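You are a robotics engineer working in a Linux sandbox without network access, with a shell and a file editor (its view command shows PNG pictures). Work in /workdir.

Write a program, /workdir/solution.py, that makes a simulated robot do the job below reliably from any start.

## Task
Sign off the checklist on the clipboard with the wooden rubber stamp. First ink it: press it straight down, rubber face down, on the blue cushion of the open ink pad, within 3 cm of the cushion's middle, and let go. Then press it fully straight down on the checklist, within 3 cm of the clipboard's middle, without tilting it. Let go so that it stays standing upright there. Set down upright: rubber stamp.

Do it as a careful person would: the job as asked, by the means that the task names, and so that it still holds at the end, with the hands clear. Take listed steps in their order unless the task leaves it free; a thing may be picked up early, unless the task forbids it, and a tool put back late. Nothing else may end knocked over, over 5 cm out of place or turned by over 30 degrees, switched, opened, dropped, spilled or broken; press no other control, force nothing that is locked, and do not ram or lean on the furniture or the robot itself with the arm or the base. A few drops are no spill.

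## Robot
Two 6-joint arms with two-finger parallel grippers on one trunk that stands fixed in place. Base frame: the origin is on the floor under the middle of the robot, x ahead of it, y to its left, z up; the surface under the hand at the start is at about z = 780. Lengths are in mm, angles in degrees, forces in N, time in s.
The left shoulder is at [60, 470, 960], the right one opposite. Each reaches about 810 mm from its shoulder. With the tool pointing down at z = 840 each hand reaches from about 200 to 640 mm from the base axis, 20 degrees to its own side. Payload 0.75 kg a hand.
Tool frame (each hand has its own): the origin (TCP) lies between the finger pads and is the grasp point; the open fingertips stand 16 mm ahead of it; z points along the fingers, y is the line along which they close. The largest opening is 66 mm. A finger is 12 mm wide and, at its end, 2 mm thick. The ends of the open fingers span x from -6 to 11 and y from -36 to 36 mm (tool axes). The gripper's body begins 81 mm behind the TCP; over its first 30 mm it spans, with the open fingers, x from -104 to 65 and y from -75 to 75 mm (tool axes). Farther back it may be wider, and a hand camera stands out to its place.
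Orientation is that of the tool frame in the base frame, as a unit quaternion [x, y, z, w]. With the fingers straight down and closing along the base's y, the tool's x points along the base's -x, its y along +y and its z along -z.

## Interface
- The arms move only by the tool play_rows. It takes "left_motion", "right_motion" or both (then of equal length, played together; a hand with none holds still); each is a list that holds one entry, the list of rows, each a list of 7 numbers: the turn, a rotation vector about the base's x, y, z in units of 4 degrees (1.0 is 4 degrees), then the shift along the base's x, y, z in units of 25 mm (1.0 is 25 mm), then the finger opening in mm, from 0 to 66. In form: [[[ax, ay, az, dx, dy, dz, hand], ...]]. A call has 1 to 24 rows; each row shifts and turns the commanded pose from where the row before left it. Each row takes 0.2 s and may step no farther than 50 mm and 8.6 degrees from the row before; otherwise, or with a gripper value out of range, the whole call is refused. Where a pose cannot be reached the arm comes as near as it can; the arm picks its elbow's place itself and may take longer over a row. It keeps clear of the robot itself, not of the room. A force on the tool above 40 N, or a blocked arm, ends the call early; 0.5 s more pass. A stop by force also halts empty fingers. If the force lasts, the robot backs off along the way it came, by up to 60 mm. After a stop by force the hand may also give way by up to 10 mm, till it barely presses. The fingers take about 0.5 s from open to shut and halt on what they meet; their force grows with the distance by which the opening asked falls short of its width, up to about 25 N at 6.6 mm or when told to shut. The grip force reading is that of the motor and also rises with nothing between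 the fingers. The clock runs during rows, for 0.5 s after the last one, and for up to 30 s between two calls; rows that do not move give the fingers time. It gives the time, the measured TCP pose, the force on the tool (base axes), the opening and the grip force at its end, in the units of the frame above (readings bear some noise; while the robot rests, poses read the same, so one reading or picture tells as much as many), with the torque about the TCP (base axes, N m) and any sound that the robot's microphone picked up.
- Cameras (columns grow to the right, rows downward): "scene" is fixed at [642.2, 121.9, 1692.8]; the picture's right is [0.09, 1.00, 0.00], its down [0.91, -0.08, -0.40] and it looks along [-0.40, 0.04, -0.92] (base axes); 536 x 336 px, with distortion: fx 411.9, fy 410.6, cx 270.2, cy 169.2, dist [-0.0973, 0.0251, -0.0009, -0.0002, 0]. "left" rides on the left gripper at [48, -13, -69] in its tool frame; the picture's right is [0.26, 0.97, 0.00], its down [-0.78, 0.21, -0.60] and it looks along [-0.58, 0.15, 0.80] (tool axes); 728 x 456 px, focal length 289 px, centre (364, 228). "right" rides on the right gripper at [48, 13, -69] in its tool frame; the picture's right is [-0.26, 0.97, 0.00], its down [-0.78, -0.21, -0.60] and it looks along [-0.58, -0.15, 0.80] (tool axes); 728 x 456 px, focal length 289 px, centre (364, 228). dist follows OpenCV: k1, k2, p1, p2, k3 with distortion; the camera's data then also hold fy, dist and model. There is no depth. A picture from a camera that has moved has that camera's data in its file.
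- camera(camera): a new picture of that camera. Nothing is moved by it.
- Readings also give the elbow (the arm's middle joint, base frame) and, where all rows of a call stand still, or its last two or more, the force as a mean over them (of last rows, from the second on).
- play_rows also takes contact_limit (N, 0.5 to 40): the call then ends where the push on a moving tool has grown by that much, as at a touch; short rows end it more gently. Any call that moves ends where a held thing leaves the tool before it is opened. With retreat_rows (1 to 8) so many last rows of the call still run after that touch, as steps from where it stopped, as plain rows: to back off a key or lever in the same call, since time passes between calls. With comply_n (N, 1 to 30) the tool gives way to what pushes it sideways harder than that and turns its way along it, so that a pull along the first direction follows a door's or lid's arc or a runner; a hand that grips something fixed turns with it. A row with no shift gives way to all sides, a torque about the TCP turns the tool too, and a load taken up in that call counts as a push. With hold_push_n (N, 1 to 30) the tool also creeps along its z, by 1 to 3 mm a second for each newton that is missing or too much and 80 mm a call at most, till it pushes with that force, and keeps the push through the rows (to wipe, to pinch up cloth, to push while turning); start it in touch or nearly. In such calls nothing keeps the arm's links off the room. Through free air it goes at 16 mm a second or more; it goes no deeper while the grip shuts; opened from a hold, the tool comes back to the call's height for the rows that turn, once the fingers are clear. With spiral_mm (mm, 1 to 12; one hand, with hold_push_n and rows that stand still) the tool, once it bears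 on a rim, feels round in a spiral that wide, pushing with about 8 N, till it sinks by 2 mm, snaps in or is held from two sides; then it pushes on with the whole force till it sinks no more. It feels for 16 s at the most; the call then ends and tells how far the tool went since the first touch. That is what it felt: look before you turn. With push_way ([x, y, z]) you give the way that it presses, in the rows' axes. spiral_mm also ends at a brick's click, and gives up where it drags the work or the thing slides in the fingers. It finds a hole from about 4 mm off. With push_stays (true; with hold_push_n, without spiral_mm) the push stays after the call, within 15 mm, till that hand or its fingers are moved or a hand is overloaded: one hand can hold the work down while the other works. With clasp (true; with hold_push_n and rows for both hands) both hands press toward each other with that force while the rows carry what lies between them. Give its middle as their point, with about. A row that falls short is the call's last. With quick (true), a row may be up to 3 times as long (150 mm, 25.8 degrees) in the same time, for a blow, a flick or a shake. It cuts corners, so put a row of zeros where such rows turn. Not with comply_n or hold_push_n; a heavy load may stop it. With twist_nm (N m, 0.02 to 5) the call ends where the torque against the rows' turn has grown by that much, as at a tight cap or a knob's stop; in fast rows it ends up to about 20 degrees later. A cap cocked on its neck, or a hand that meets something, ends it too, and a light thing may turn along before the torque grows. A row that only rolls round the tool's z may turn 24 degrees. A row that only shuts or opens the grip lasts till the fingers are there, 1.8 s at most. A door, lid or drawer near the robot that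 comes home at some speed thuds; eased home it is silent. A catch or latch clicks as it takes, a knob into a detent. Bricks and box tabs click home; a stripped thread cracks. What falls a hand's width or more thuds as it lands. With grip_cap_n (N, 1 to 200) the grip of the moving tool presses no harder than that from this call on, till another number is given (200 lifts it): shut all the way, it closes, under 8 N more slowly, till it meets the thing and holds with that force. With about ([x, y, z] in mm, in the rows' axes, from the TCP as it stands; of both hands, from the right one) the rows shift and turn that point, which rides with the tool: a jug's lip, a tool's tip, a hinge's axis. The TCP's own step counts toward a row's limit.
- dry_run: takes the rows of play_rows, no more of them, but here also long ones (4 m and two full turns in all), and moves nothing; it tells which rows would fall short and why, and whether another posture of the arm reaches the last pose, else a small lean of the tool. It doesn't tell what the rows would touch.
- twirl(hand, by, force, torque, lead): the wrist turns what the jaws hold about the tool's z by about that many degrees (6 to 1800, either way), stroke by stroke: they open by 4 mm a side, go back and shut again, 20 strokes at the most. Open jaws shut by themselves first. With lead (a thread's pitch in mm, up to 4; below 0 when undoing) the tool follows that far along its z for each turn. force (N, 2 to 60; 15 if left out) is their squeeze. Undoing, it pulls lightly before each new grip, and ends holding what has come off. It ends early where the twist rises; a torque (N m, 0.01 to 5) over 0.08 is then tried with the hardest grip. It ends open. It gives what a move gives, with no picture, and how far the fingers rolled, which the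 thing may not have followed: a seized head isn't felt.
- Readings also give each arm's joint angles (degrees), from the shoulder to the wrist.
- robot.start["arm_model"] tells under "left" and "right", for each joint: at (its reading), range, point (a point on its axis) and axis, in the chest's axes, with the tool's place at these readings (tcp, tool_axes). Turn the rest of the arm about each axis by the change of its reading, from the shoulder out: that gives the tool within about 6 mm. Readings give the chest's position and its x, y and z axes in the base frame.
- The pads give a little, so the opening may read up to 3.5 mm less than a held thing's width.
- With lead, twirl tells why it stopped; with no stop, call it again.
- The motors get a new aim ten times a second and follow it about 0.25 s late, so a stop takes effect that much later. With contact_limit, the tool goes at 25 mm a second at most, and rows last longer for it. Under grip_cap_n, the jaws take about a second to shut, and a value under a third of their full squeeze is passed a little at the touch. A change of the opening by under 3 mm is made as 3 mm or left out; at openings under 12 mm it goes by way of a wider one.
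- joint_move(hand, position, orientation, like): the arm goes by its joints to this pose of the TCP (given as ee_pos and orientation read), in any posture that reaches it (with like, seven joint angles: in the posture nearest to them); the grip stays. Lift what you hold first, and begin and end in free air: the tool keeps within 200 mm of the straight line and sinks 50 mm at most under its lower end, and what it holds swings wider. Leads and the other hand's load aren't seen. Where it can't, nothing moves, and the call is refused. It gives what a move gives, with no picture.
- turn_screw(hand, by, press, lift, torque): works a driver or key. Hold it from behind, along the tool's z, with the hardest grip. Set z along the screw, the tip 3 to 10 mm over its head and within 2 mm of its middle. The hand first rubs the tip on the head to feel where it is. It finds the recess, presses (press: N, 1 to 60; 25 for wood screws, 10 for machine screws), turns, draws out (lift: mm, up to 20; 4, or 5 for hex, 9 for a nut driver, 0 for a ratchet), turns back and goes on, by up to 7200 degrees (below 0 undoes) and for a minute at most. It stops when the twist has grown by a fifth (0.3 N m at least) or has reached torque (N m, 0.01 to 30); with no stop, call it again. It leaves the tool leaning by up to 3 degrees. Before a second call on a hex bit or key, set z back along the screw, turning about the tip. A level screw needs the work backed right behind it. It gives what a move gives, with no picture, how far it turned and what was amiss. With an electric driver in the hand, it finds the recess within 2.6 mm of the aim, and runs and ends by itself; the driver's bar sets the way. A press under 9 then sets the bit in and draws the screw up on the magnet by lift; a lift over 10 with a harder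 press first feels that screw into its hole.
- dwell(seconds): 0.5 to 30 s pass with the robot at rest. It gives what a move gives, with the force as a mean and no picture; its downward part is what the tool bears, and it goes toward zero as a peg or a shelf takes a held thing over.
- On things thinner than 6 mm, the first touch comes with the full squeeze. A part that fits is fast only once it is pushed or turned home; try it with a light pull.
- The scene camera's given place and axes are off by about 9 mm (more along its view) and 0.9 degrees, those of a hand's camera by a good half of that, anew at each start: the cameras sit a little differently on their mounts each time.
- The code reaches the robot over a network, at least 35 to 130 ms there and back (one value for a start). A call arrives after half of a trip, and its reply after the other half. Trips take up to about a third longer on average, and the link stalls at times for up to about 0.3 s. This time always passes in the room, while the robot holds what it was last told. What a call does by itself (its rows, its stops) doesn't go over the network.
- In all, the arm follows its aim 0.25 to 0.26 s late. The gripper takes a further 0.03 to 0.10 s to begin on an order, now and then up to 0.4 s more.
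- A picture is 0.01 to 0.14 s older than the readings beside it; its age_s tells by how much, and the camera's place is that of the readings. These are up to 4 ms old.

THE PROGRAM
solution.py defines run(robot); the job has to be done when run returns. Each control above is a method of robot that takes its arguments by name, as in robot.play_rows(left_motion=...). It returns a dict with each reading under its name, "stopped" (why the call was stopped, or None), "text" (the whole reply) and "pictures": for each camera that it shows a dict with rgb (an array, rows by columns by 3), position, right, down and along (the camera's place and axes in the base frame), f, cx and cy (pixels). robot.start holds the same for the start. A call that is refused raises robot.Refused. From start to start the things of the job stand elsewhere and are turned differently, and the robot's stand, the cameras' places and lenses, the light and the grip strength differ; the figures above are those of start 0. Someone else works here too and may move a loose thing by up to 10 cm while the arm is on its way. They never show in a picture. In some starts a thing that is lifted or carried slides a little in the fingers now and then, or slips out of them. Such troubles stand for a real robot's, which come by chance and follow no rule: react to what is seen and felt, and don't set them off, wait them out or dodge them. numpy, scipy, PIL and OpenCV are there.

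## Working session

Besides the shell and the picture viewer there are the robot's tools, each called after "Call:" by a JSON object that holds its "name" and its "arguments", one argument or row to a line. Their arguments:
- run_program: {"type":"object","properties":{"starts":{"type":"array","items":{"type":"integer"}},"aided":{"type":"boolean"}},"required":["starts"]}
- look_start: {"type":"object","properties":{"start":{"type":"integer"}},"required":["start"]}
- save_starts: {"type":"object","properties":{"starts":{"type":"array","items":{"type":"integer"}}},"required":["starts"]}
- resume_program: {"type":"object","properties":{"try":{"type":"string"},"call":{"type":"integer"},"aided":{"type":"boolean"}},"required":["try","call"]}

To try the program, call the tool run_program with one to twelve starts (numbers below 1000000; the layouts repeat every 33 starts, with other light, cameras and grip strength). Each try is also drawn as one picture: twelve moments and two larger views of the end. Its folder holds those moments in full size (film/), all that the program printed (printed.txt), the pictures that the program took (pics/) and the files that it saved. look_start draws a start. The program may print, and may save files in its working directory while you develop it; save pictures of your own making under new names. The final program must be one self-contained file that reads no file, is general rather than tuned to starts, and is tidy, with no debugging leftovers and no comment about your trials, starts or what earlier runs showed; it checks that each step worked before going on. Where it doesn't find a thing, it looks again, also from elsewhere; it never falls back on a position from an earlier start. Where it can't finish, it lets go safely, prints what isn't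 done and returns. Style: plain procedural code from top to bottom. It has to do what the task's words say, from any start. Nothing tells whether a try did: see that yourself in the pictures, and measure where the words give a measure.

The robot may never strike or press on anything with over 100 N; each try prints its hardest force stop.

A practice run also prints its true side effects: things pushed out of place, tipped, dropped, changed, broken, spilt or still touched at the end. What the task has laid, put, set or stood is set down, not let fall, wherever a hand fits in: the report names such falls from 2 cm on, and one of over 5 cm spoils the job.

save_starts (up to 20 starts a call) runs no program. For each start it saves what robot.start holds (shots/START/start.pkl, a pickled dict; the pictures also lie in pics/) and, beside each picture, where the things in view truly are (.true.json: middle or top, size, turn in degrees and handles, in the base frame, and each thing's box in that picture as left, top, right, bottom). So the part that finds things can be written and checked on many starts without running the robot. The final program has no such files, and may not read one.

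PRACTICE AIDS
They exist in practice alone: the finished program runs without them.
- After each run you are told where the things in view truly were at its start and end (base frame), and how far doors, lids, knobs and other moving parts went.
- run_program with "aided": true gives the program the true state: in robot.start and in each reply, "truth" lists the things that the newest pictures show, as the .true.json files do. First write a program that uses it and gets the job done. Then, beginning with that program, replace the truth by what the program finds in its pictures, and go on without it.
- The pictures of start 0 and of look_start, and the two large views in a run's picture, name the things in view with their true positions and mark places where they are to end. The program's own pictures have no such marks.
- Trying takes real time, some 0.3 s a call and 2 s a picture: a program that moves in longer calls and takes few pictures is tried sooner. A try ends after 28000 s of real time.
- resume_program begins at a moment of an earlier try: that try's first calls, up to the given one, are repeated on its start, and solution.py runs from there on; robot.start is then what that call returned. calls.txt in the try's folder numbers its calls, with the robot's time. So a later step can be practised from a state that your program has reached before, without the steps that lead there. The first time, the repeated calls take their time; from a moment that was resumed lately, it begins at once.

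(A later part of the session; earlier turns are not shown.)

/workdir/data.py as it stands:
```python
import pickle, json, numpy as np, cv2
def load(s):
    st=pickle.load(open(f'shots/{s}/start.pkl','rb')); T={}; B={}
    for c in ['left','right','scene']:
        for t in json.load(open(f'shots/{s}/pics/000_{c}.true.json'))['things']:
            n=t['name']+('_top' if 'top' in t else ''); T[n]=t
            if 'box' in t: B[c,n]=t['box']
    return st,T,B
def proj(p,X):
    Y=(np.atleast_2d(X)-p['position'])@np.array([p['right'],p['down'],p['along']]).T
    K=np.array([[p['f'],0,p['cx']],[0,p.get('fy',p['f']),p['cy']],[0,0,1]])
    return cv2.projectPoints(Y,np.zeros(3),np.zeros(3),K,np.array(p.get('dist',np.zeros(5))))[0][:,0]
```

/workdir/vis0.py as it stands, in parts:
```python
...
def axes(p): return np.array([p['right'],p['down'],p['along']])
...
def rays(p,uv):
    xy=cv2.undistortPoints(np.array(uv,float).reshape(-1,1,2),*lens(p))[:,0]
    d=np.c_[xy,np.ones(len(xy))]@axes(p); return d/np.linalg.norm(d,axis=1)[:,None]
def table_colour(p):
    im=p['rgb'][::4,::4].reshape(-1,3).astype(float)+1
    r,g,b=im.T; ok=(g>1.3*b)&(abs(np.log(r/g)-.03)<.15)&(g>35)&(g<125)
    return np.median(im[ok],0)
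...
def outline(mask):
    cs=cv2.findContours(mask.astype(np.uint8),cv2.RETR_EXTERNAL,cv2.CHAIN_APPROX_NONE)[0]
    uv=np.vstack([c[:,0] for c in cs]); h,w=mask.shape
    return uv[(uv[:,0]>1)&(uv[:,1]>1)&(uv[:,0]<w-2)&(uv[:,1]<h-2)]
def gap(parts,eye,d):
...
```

View /workdir/m.png

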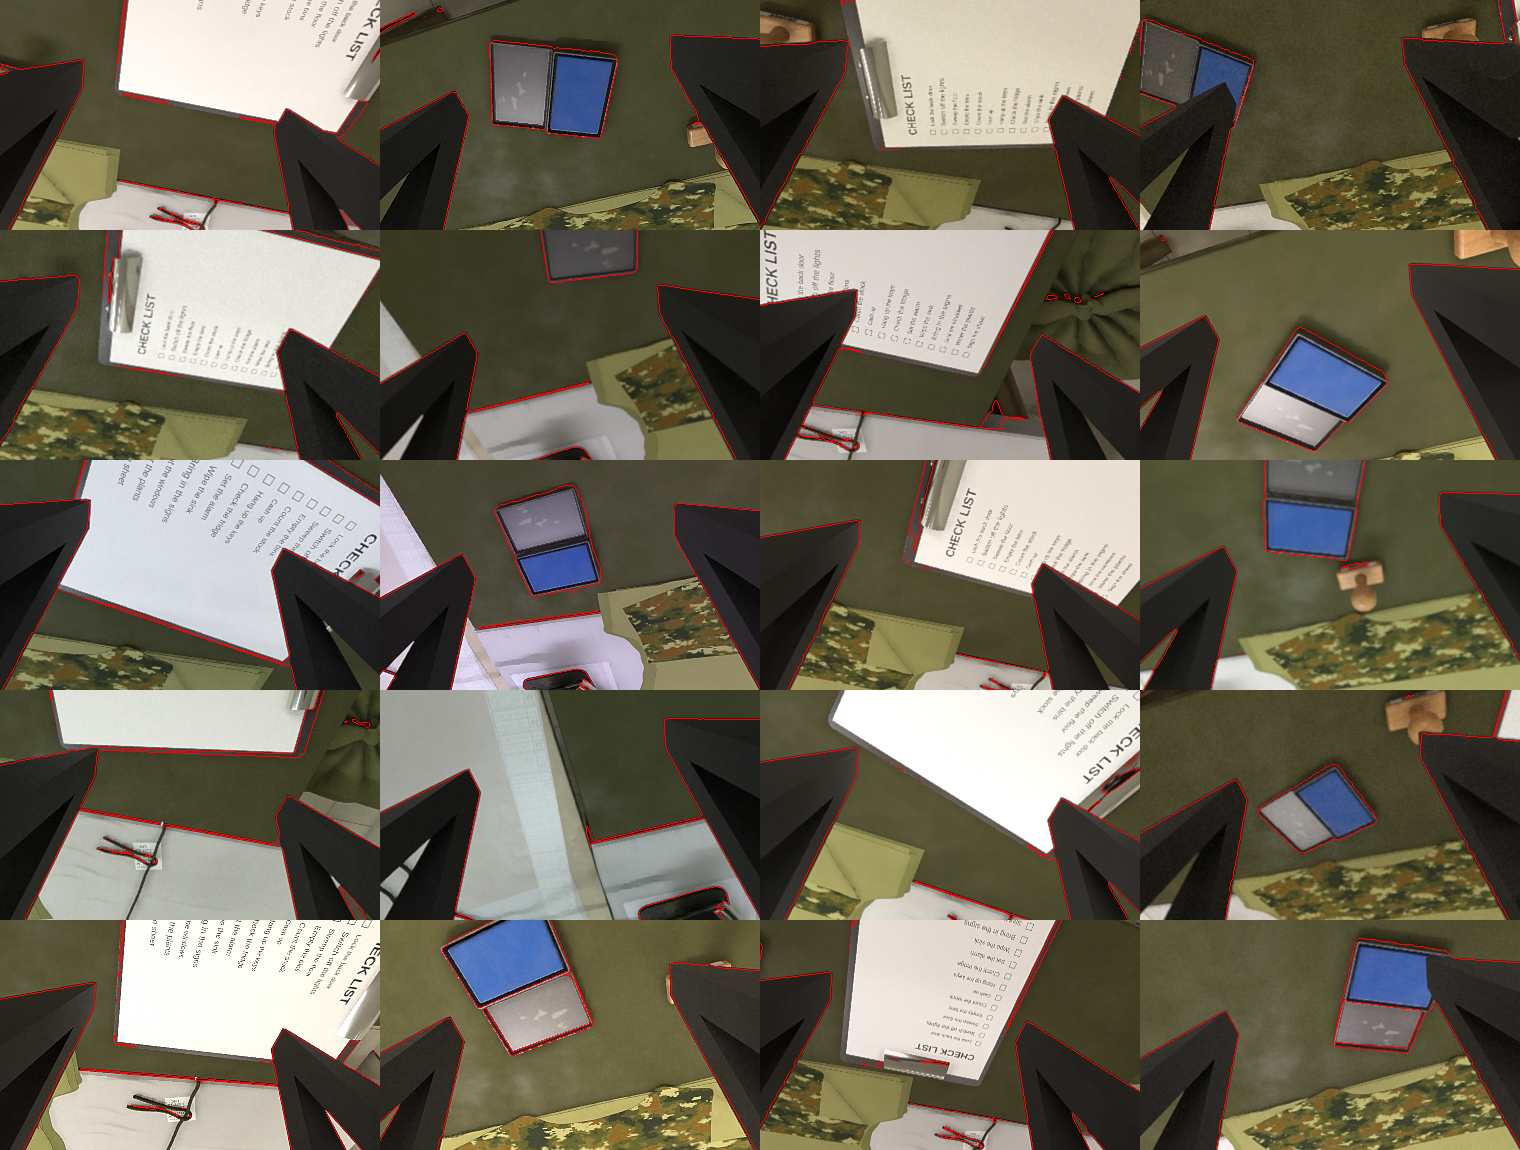

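```bash
cd /workdir; cat > fitfing.py <<'E'
from vis0 import *
from data import load
from scipy.sparse import lil_matrix
def grey_dark(p):
    t=table_colour(p); im=cv2.GaussianBlur(p['rgb'].astype(np.float32),(0,0),1.)
    return (im[...,1]-im[...,2]<.45*(t[1]-t[2]))&(im.max(2)<1.15*t[1])
obs=[]; ids={}
def add(p,r,h,key):
    R=Rot.from_quat(r[h+'_orientation']); uv=outline(grey_dark(p))
    uv=uv[(uv[:,1]>110)&(uv[:,1]<270)&(uv[:,0]>190)&(uv[:,0]<540)][::2]
    obs.append(dict(p=p,uv=uv,d=R.inv().apply(rays(p,uv)),eye=R.inv().apply(p['position']-np.array(r[h+'_ee_pos'])),op=r[h+'_opening'],id=ids.setdefault(key,len(ids)),key=key))
for s in range(40):
    st,_,_=load(s)
    for h in ('left','right'): add(st['pictures'][h],st,h,(s,h))
print(obs[0]['eye'],obs[1]['eye'])
for s in (11,19,29):
    for e in pickle.load(open(f'runs/005_start{s}/log.pkl','rb')):
        if e['tag'] in('fingers 66','fingers 50','fingers 34'): add(e['pic'],e['read'],'left',(s,'left'))
def model(m,op):
    V=np.array([[m[0],m[1],m[2]],[m[3],m[4],m[2]],[m[5],m[4],m[2]],[m[6],m[7],-45],[m[8],m[9],-45],[m[6],m[9],-45]])
    return [(V+[0,op/2,0])*[1,s,1] for s in(1,-1)]
def one(m,o,x): return gap(model(m,o['op']),o['eye']+x[:3],Rot.from_rotvec(x[3:],degrees=True).apply(o['d']))*289+.45
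rob=lambda r,s: np.sign(r)*s*np.sqrt(np.log1p((r/s)**2))
m=np.array([4,2,16,4,0,-3,-12,0,20,20.]); n=len(ids); X=np.zeros((n,6))
N=[len(o['d']) for o in obs]; S=lil_matrix((sum(N)+6*n,10+6*n),dtype=int); S[:sum(N),:10]=1
for i,o in enumerate(obs): S[sum(N[:i]):sum(N[:i+1]),10+6*o['id']:16+6*o['id']]=1
for i in range(6*n): S[sum(N)+i,10+i]=1
v=np.r_[m,X.ravel()]
for sc in (10,3,1):
    f=lambda v: np.concatenate([rob(one(v[:10],o,v[10+6*o['id']:16+6*o['id']]),sc) for o in obs]+[(3*v[10:].reshape(-1,6)/[3,3,3,.3,.3,.3]).ravel()])
    v=least_squares(f,v,jac_sparsity=S,max_nfev=30,x_scale='jac').x; print(v[:10].round(2))
X=v[10:].reshape(-1,6); print('mean',X.mean(0).round(2),'sd',X.std(0).round(2),'max',abs(X).max(0).round(1)); print('L',X[::2].mean(0).round(2),'R',X[1::2].mean(0).round(2))
print([ (int((abs(one(v[:10],o,X[o['id']]))<1.5).sum())) for o in obs])
print([ round(float(np.median(abs(e[abs(e)<3]))),1) for o in obs for e in [one(v[:10],o,X[o['id']])]])
pickle.dump({k:X[i] for k,i in ids.items()},open('fingcal.pkl','wb'))
E
time python3 fitfing.py
```

```text
[ 47.86517926 -12.2429674  -68.82444597] [ 47.01002875  12.6799425  -68.27624957]
[  0.06  -9.43  21.29  15.63 -21.46   7.25   4.37   0.84  22.06  19.3 ]
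[ -0.58   5.7  -11.98  27.14 -25.21  17.9   20.54 -10.82  20.49  29.09]
[  8.31  -0.78 -25.81  31.41 -25.98  23.39  23.82 -15.41  23.79  19.05]
mean [-0.3  -1.1   1.45  0.01  0.   -0.  ] sd [3.68 6.83 8.75 0.1  0.03 0.19] max [10.6 16.9 27.4  0.3  0.1  0.5]
L [-0.88  4.9   2.83 -0.04  0.01 -0.03] R [ 0.28 -7.1   0.06  0.07  0.    0.02]
[71, 76, 39, 81, 80, 42, 88, 66, 17, 64, 84, 75, 81, 66, 93, 68, 72, 71, 109, 57, 72, 90, 23, 57, 58, 104, 93, 87, 94, 57, 81, 36, 91, 68, 78, 75, 101, 28, 86, 72, 81, 67, 60, 86, 37, 82, 33, 71, 72, 50, 27, 65, 79, 71, 75, 38, 60, 86, 11, 87, 48, 73, 55, 83, 88, 30, 59, 85, 48, 56, 91, 92, 158, 78, 77, 90, 64, 84, 84, 75, 8, 79, 23, 46, 3, 13, 6, 68, 24]
[0.8, 0.6, 1.5, 0.5, 0.8, 0.5, 0.5, 0.4, 1.5, 0.8, 0.8, 0.7, 0.9, 0.6, 0.6, 0.5, 0.9, 0.8, 0.4, 0.4, 0.8, 0.8, 1.8, 1.1, 0.8, 0.8, 0.7, 0.3, 0.4, 0.7, 0.8, 1.4, 0.5, 0.6, 0.8, 0.7, 1.0, 1.6, 0.5, 0.7, 1.0, 0.5, 1.1, 0.5, 1.4, 0.9, 1.3, 0.7, 0.8, 0.8, 1.4, 0.8, 0.8, 1.0, 0.5, 0.5, 0.9, 0.7, 1.6, 0.8, 1.2, 0.7, 0.5, 0.7, 0.8, 1.3, 1.4, 0.8, 0.8, 1.1, 0.5, 0.6, 0.5, 0.5, 1.1, 0.8, 1.2, 0.6, 0.8, 0.6, 2.0, 0.6, 1.5, 1.1, 1.7, 1.5, 1.3, 1.2, 1.3]
real	0m45.404s
user	0m58.988s
sys	0m0.508s
```

```bash
cd /workdir; cat > t.py <<'E'
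from vis0 import *
from data import load
for h in('left','right'):
    E=[];A=[]
    for s in range(40):
        st,_,_=load(s); p=st['pictures'][h]; R=Rot.from_quat(st[h+'_orientation'])
        E.append(R.inv().apply(p['position']-np.array(st[h+'_ee_pos']))); A.append(R.inv().apply(axes(p)))
    print(h,np.mean(E,0).round(2),np.std(E,0).round(2),np.mean(A,0).round(4).tolist(),np.std(A,0).max().round(4))
def grey_dark(p):
    t=table_colour(p); im=cv2.GaussianBlur(p['rgb'].astype(np.float32),(0,0),1.)
    return (im[...,1]-im[...,2]<.45*(t[1]-t[2]))&(im.max(2)<1.15*t[1])
tiles=[]
for e in pickle.load(open(f'runs/005_start29/log.pkl','rb')):
    if e['tag'].startswith('fingers'):
        p=e['pic']; im=cv2.resize(p['rgb'][120:280,200:520],None,fx=2.4,fy=2.4); im=(255*(im/255)**.5).astype(np.uint8); tiles.append(im)
cv2.imwrite('m.png',np.vstack([np.hstack(tiles[:2]),np.hstack(tiles[2:])])[...,::-1])
E
python3 t.py
```

```text
left [ 47.63 -12.57 -68.57] [0.65 0.61 0.52] [[0.2561, 0.9667, -0.0004], [-0.7758, 0.2053, -0.5966], [-0.5766, 0.1531, 0.8025]] 0.0011
right [ 47.71  12.65 -68.14] [0.74 0.65 0.41] [[-0.256, 0.9667, -0.0002], [-0.7759, -0.2057, -0.5964], [-0.5766, -0.1525, 0.8027]] 0.0011
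```

View /workdir/m.png

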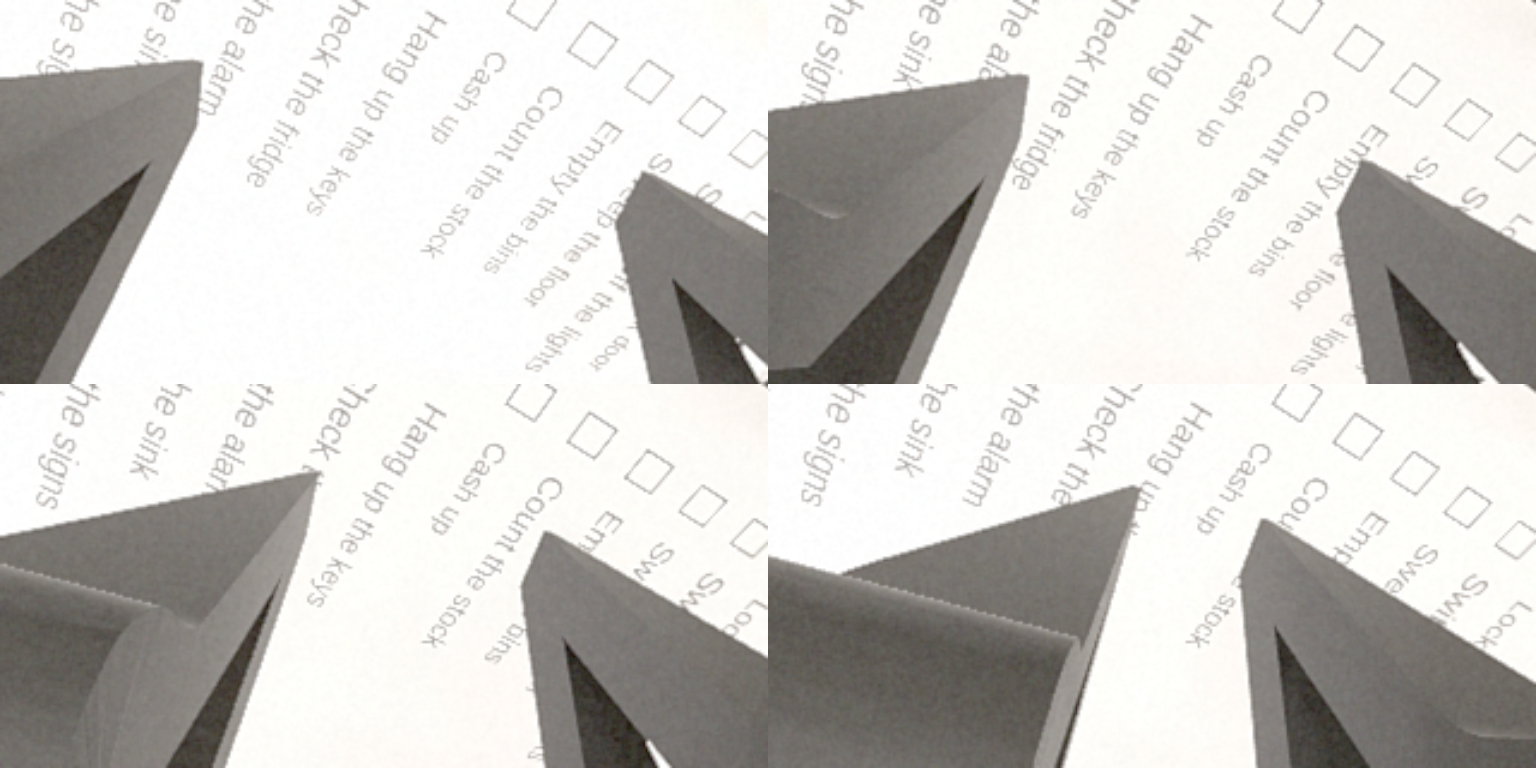

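```bash
cd /workdir; cat > t.py <<'E'
from vis0 import *
A=np.array([[0.2561, 0.9667, 0], [-0.7758, 0.2055, -0.5966], [-0.5766, 0.1528, 0.8026]]); eye=np.array([47.7,-12.6,-68.4])
def ray(u,v): u=(u+.5)/2.4-.5+200; v=(v+.5)/2.4-.5+120; d=np.array([(u-364)/289.1,(v-228)/289.1,1])@A; return d/np.linalg.norm(d)
D={'B':[(-33,203,62),(-25,261,75),(-17,319,87),(33,643,171),(25,594,160),(17,546,147),(9,494,135)],
'C':[(-33,197,126),(-25,253,140),(33,617,222),(25,569,212),(17,521,203),(9,473,192)],
'H':[(-33,151,161),(-25,214,179),(-17,279,194),(33,672,277),(25,619,264),(17,564,254),(9,507,240)]}
def res(x):
    return np.concatenate([np.cross(ray(u,v),np.array([x[2*i],y+np.sign(y)*x[6],x[2*i+1]])-eye-[0,x[7],0]) for i,k in enumerate(D) for y,u,v in D[k]])
r=least_squares(res,[4,16,-4,16,0,0,0,0]); print(r.x.round(2),abs(r.fun).max())
# edge lines: inner-face back edge
for y,u,v in [(-33,75,384),(-25,155,384),(-17,228,384),(33,641,384),(25,592,384),(17,542,384)]:
    d=ray(u,v); t=(y+np.sign(y)*r.x[6]-eye[1]-r.x[7])/d[1]; print(y,(eye+t*d).round(1))
E
python3 t.py
```

```text
[ 6.4  25.99 -3.59 25.68  2.32  3.83  0.81 -4.16] 1.0488298745388014
-33 [ -8.  -29.7 -21.9]
-25 [ -2.9 -21.7 -24.6]
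-17 [ 28.2 -13.7 -50.9]
33 [-11.5  38.   -2.4]
25 [-11.1  30.   -4.7]
17 [-10.1  22.   -7.6]
```

```bash
cd /workdir; python3 - <<'E'
s=open('fitfing.py').read()
s=s.replace("R=Rot.from_quat(r[h+'_orientation']); uv=","sg=1 if h=='left' else -1; A=np.array([[0.2561*sg, 0.9667, 0], [-0.7758, 0.2055*sg, -0.5966], [-0.5766, 0.1528*sg, 0.8026]]); uv=")
s=s.replace("d=R.inv().apply(rays(p,uv)),eye=R.inv().apply(p['position']-np.array(r[h+'_ee_pos']))","d=rays(p,uv)@axes(p).T@A,eye=np.array([47.7,-12.6*sg,-68.4])")
s=s.replace("(uv[:,1]>110)&(uv[:,1]<270)&(uv[:,0]>190)&(uv[:,0]<540)","(uv[:,1]>110)&(uv[:,1]<255)&(uv[:,0]>205)&(uv[:,0]<523)")
s=s.replace("('fingers 66','fingers 50','fingers 34')","('fingers 66','fingers 50')")
s=s.replace("m=np.array([4,2,16,4,0,-3,-12,0,20,20.])","m=np.array([5,2,16,5,0,-5,-12,2,25,20.])")
s=s.replace("v=np.r_[m,X.ravel()]\nfor sc in (10,3,1):","""def each(m,scs):
    for o in obs[:80]:
        for sc in scs: X[o['id'],:3]=least_squares(lambda x:np.r_[rob(one(m,o,np.r_[x,0,0,0]),sc),3*x/4],X[o['id'],:3]).x
import sys
if len(sys.argv)>1: m=np.array(eval(sys.argv[1]))
each(m,(10,4)); print(X.mean(0).round(1),X.std(0).round(1))
v=np.r_[m,X.ravel()]
for sc in (3,1.5,1):""")
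s=s.replace("V=np.array([[m[0],m[1],m[2]],[m[3],m[4],m[2]],[m[5],m[4],m[2]],[m[6],m[7],-45],[m[8],m[9],-45],[m[6],m[9],-45]])","V=np.array([[m[0],m[1],m[2]],[m[3],m[4],m[2]],[m[5],m[4],m[2]],[m[6],m[7],-45],[m[8],m[9],-45]])")
s=s.replace("x_scale='jac')","x_scale=1.)")
open('fitfing.py','w').write(s)
E
time python3 fitfing.py
```

```text
[ 47.7 -12.6 -68.4] [ 47.7  12.6 -68.4]
[  4.4  -2.9 -22.7   0.    0.    0. ] [ 9.7  9.4 21.7  0.   0.   0. ]
[ 21.13 -12.42 -31.55  34.5  -24.25  32.23  20.58 -20.67  34.09  -7.14]
[ 17.45 -15.39 -34.88  35.43 -24.51  33.15  22.43 -21.13  34.37  -9.3 ]
[ 16.47 -13.48 -32.59  33.55 -22.62  30.57  23.02 -20.34  33.94  -9.93]
mean [ 0.01 -0.97  1.57  0.01  0.01 -0.01] sd [3.09 8.61 7.19 0.1  0.03 0.11] max [11.8 18.7 15.   0.2  0.1  0.3]
L [-0.16  7.02  1.45 -0.06 -0.    0.  ] R [ 0.18 -8.96  1.69  0.08  0.02 -0.03]
[53, 63, 32, 78, 143, 143, 135, 110, 134, 73, 55, 136, 74, 136, 140, 64, 142, 140, 86, 139, 56, 91, 147, 113, 148, 66, 132, 107, 130, 42, 126, 69, 68, 111, 67, 69, 76, 154, 134, 140, 61, 68, 123, 149, 140, 78, 46, 64, 58, 34, 34, 57, 143, 67, 117, 52, 60, 95, 149, 140, 140, 69, 147, 94, 64, 35, 43, 72, 54, 97, 59, 134, 89, 145, 139, 68, 152, 138, 143, 130, 139, 3, 97, 3, 142, 3]
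[0.7, 0.4, 1.6, 0.5, 0.3, 0.3, 0.3, 0.3, 0.4, 0.5, 0.6, 0.3, 0.6, 0.3, 0.3, 0.5, 0.5, 0.3, 0.3, 0.3, 1.3, 0.7, 0.4, 0.5, 0.4, 0.5, 0.5, 0.3, 0.3, 0.9, 0.3, 0.5, 0.6, 0.5, 1.1, 0.4, 1.1, 0.4, 0.5, 0.3, 0.7, 0.3, 0.4, 0.3, 0.5, 0.5, 1.2, 0.6, 1.0, 1.5, 1.3, 0.4, 0.5, 0.5, 0.4, 1.3, 0.8, 0.3, 0.4, 0.3, 0.4, 0.4, 0.3, 0.4, 0.7, 1.4, 0.9, 0.3, 0.6, 0.6, 1.0, 0.4, 0.5, 0.3, 0.5, 0.7, 0.4, 0.4, 0.3, 0.3, 0.5, 1.7, 0.5, 1.6, 0.5, 1.7]
real	0m59.001s
user	1m13.289s
sys	0m0.494s
```

```bash
cd /workdir; cat > t.py <<'E'
from vis0 import *
from data import load
tiles=[]
for h,sg in(('left',1),('right',-1)):
    A=np.array([[0.2561*sg, 0.9667, 0], [-0.7758, 0.2055*sg, -0.5966], [-0.5766, 0.1528*sg, 0.8026]]); eye=np.array([47.7,-12.6*sg,-68.4])
    acc=0
    for s in range(40):
        p=load(s)[0]['pictures'][h]; t=table_colour(p); im=cv2.GaussianBlur(p['rgb'].astype(np.float32),(0,0),1.)
        acc=acc+((im[...,1]-im[...,2]<.45*(t[1]-t[2]))&(im.max(2)<1.15*t[1]))/40
    im=np.dstack([acc*255]*3).astype(np.uint8).copy()
    for s in(1,-1):
        V=(np.array([[25,20,-45],[5,2,16],[5,0,16],[-5,0,16],[-12,2,-45]])+[0,33,0])*[1,s,1]; Y=(V-eye)@A.T; uv=Y[:,:2]/Y[:,2:]*289.1+[364,228]
        cv2.polylines(im,[uv.round().astype(np.int32)],False,(0,0,255))
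    tiles.append(im)
cv2.imwrite('m.png',np.hstack(tiles))
E
python3 t.py
```

```text
(no output)
```

View /workdir/m.png

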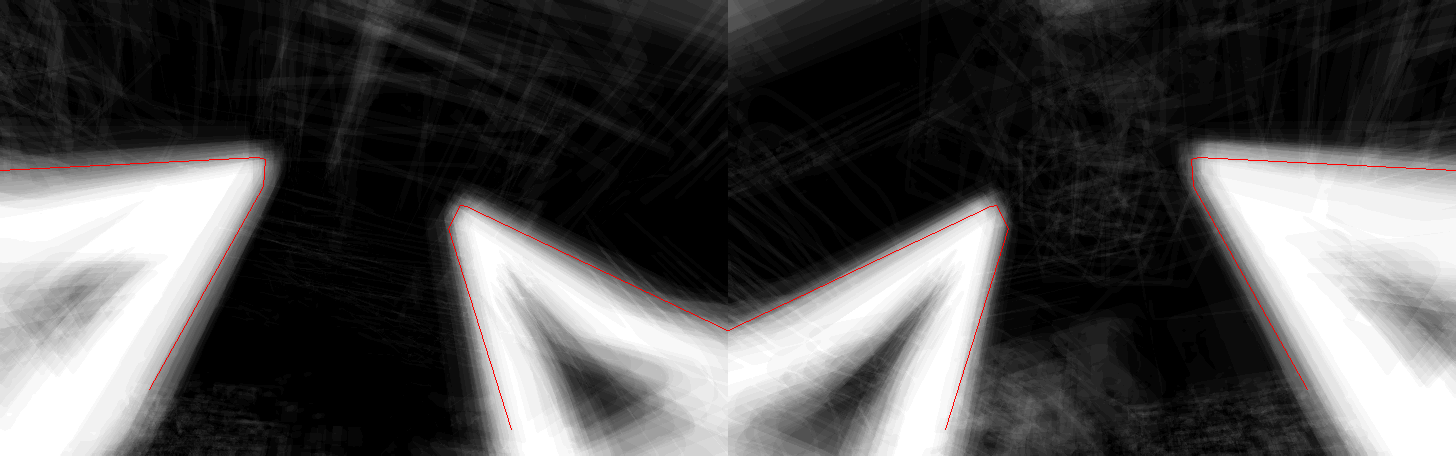

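```bash
cd /workdir; sed '/^def each/,$d' fitfing.py > t.py; cat >> t.py <<'E'
for k in (0,1,4):
    o=obs[k]; e=one(m,o,np.zeros(6)); print(len(e),[(tuple(map(int,a)),round(float(b),1)) for a,b in zip(o['uv'][::14],e[::14])])
    for sc in (10,4): r=least_squares(lambda x:np.r_[rob(one(m,o,np.r_[x,0,0,0]),sc),3*x/4],np.zeros(3)); print(r.x.round(1),r.cost,r.nfev)
E
python3 t.py
```

```text
[ 47.7 -12.6 -68.4] [ 47.7  12.6 -68.4]
277 [((350, 204), 82.9), ((500, 229), -4.7), ((472, 212), -1.7), ((448, 221), 3.6), ((420, 217), 28.8), ((444, 222), 6.4), ((456, 243), -2.3), ((304, 195), 38.5), ((332, 200), 65.5), ((335, 199), 68.2), ((307, 194), 41.3), ((246, 162), -3.4), ((218, 166), -5.5), ((235, 239), 1.6), ((250, 211), 1.1), ((262, 183), -0.5), ((257, 160), -2.1), ((300, 138), 30.3), ((298, 160), 30.3), ((302, 132), 32.2)]
[ 15.5 -13.6 -40.2] 13268.655634013985 33
[ 1.7 -0.  -1.4] 4981.046025765577 26
360 [((250, 192), 16.9), ((222, 207), 15.0), ((262, 243), -10.9), ((268, 215), -3.5), ((293, 140), 53.4), ((290, 167), 35.4), ((291, 195), 24.2), ((292, 223), 12.6), ((320, 227), 36.7), ((348, 232), 64.2), ((376, 236), 91.1), ((401, 233), 73.4), ((408, 205), 54.7), ((414, 177), 46.5), ((408, 153), 49.9), ((380, 149), 75.3), ((352, 147), 95.5), ((324, 143), 73.5), ((296, 140), 52.8), ((239, 111), 83.9), ((497, 136), 19.3), ((470, 137), 17.9), ((471, 165), -5.9), ((485, 193), -11.7), ((498, 221), -9.6), ((510, 236), -12.1)]
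[ 14.6 -11.7 -54.3] 29069.046771569454 42
[ -0.4  -4.1 -14.6] 8526.683169043248 12
240 [((348, 244), 96.0), ((323, 237), 71.9), ((445, 222), 5.6), ((450, 250), 4.9), ((499, 220), 2.2), ((471, 204), 4.5), ((326, 176), 57.7), ((225, 150), 7.7), ((221, 247), -5.4), ((236, 219), -6.0), ((251, 191), -6.6), ((260, 163), -3.3), ((334, 113), 58.2), ((328, 139), 55.8), ((323, 154), 52.8), ((329, 164), 59.4), ((337, 136), 63.7), ((350, 111), 72.0)]
[ 0.3  1.3 -6.1] 17883.591502829404 8
[-0.4  1.9 -4. ] 4368.000551226044 8
```

```bash
cd /workdir; sed -i 's|^rob=lambda.*|rob=lambda r,s: r/np.sqrt(1+(r/s)**2)|; s|each(m,(10,4))|each(m,(8,4))|' fitfing.py; time python3 fitfing.py
```

```text
[ 47.7 -12.6 -68.4] [ 47.7  12.6 -68.4]
[-1.4 -0.2 -2.2  0.   0.   0. ] [4.1 3.  5.4 0.  0.  0. ]
[  8.93   0.8   14.51   9.42  -1.42   0.   -22.41   4.86  20.94  27.07]
[ 14.86  -4.29   1.71  15.28  -6.26   7.31 -10.09  -1.39  23.87  17.65]
[16.49 -5.52 -1.85 16.91 -7.52  9.31 -6.57 -3.09 25.07 13.61]
mean [-0.   -0.15  0.   -0.    0.   -0.01] sd [3.07 3.57 3.85 0.07 0.03 0.13] max [ 6.8  7.5 11.9  0.2  0.1  0.3]
L [ 0.85  2.55 -1.08 -0.02  0.   -0.05] R [-0.86 -2.86  1.08  0.02 -0.    0.03]
[121, 139, 138, 145, 145, 146, 137, 99, 133, 139, 152, 142, 134, 138, 145, 122, 134, 140, 136, 149, 153, 135, 144, 117, 141, 128, 135, 107, 130, 67, 139, 133, 134, 112, 78, 153, 127, 160, 142, 140, 144, 107, 127, 154, 153, 104, 106, 121, 129, 69, 130, 134, 147, 126, 137, 97, 133, 144, 151, 141, 144, 122, 146, 140, 137, 102, 132, 147, 106, 133, 137, 140, 136, 145, 140, 133, 152, 146, 144, 130, 150, 34, 106, 32, 150, 28]
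[0.3, 0.3, 0.5, 0.4, 0.3, 0.2, 0.3, 0.3, 0.5, 0.4, 0.2, 0.2, 0.2, 0.3, 0.2, 0.2, 0.4, 0.2, 0.2, 0.2, 0.3, 0.3, 0.5, 0.4, 0.3, 0.3, 0.5, 0.3, 0.3, 0.2, 0.3, 0.2, 0.5, 0.3, 0.4, 0.5, 0.2, 0.3, 0.4, 0.2, 0.4, 0.3, 0.2, 0.3, 0.3, 0.2, 0.3, 0.2, 0.2, 0.3, 0.3, 0.2, 0.5, 0.3, 0.3, 0.3, 0.3, 0.2, 0.3, 0.2, 0.2, 0.3, 0.3, 0.2, 0.2, 0.3, 0.4, 0.2, 0.4, 0.3, 0.2, 0.2, 0.4, 0.2, 0.3, 0.2, 0.3, 0.3, 0.3, 0.2, 0.5, 1.7, 0.5, 1.6, 0.4, 1.7]
real	0m32.611s
user	0m42.253s
sys	0m0.373s
```

```bash
cd /workdir; python3 - <<'E'
s=open('fitfing.py').read()
s=s.replace("V=np.array([[m[0],m[1],m[2]],[m[3],m[4],m[2]],[m[5],m[4],m[2]],","V=np.array([[m[0],2,16],[m[3],0.3,16],[m[5],0.3,16],")
s=s.replace("for sc in (3,1.5,1):","for sc in (4,2,1):")
s=s.replace("for o in obs[:80]:","for o in obs[:80]+obs[80::2]:")
open('fitfing.py','w').write(s)
E
time python3 fitfing.py "[5,2,16,5,0,-5,-17,2,25,22.]"; python3 -c "
import pickle; c=pickle.load(open('/workdir/fingcal.pkl','rb'))
for k in [(29,'left'),(29,'right'),(11,'right'),(19,'left'),(1,'right')]: print(k,c[k].round(1))"
```

```text
[ 47.7 -12.6 -68.4] [ 47.7  12.6 -68.4]
[-1.5 -0.2 -2.1  0.   0.   0. ] [4.2 3.1 5.3 0.  0.  0. ]
[  7.     2.    16.     7.4    0.    -2.71 -24.58   6.3   19.05  29.77]
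[  7.13   2.    16.     7.46   0.    -2.59 -24.43   6.25  19.04  30.15]
[  7.65   2.    16.     7.99   0.    -2.07 -22.9    5.79  19.72  29.56]
mean [ 0.   -0.27 -1.31  0.   -0.01 -0.01] sd [3.48 3.01 3.83 0.08 0.05 0.11] max [ 8.3 10.3  9.9  0.2  0.1  0.3]
L [ 0.83 -0.55 -2.05  0.02 -0.   -0.03] R [-0.83 -0.   -0.56 -0.01 -0.02  0.02]
[121, 139, 130, 133, 145, 146, 137, 89, 75, 139, 144, 142, 133, 138, 145, 122, 73, 140, 136, 149, 153, 63, 123, 76, 144, 133, 107, 50, 130, 67, 112, 133, 105, 113, 107, 135, 129, 160, 138, 140, 134, 107, 125, 154, 153, 62, 106, 121, 129, 71, 89, 134, 89, 126, 137, 97, 133, 144, 145, 141, 144, 122, 146, 140, 137, 101, 124, 147, 105, 136, 137, 140, 136, 145, 114, 133, 60, 146, 71, 130, 142, 123, 112, 94, 150, 154]
[0.3, 0.3, 0.4, 0.5, 0.3, 0.2, 0.3, 0.3, 0.3, 0.3, 0.2, 0.3, 0.3, 0.3, 0.2, 0.2, 0.3, 0.2, 0.3, 0.2, 0.3, 0.2, 0.9, 0.3, 0.3, 0.3, 0.3, 0.3, 0.3, 0.2, 0.3, 0.2, 0.3, 0.4, 0.4, 0.5, 0.2, 0.3, 0.5, 0.2, 0.5, 0.4, 0.2, 0.4, 0.3, 0.2, 0.3, 0.2, 0.3, 0.4, 0.4, 0.2, 0.3, 0.3, 0.3, 0.3, 0.3, 0.2, 0.6, 0.3, 0.2, 0.4, 0.3, 0.2, 0.3, 0.3, 0.4, 0.2, 0.4, 0.4, 0.3, 0.2, 0.4, 0.2, 0.5, 0.2, 0.2, 0.3, 0.2, 0.2, 0.2, 0.3, 0.5, 0.9, 0.3, 0.5]
(29, 'left') [ 0.5 -3.9 -7.2  0.   0.   0. ]
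(29, 'right') [ 1.2  0.9 -2.8 -0.1  0.   0.1]
(11, 'right') [ 6.9  1.4 -0.1  0.   0.1 -0.1]
(19, 'left') [-4.8 -1.2  0.1  0.1 -0.1 -0.1]
(1, 'right') [-0.4 -1.4 -7.1 -0.  -0.1  0.2]
real	0m39.192s
user	0m51.066s
sys	0m0.367s
```

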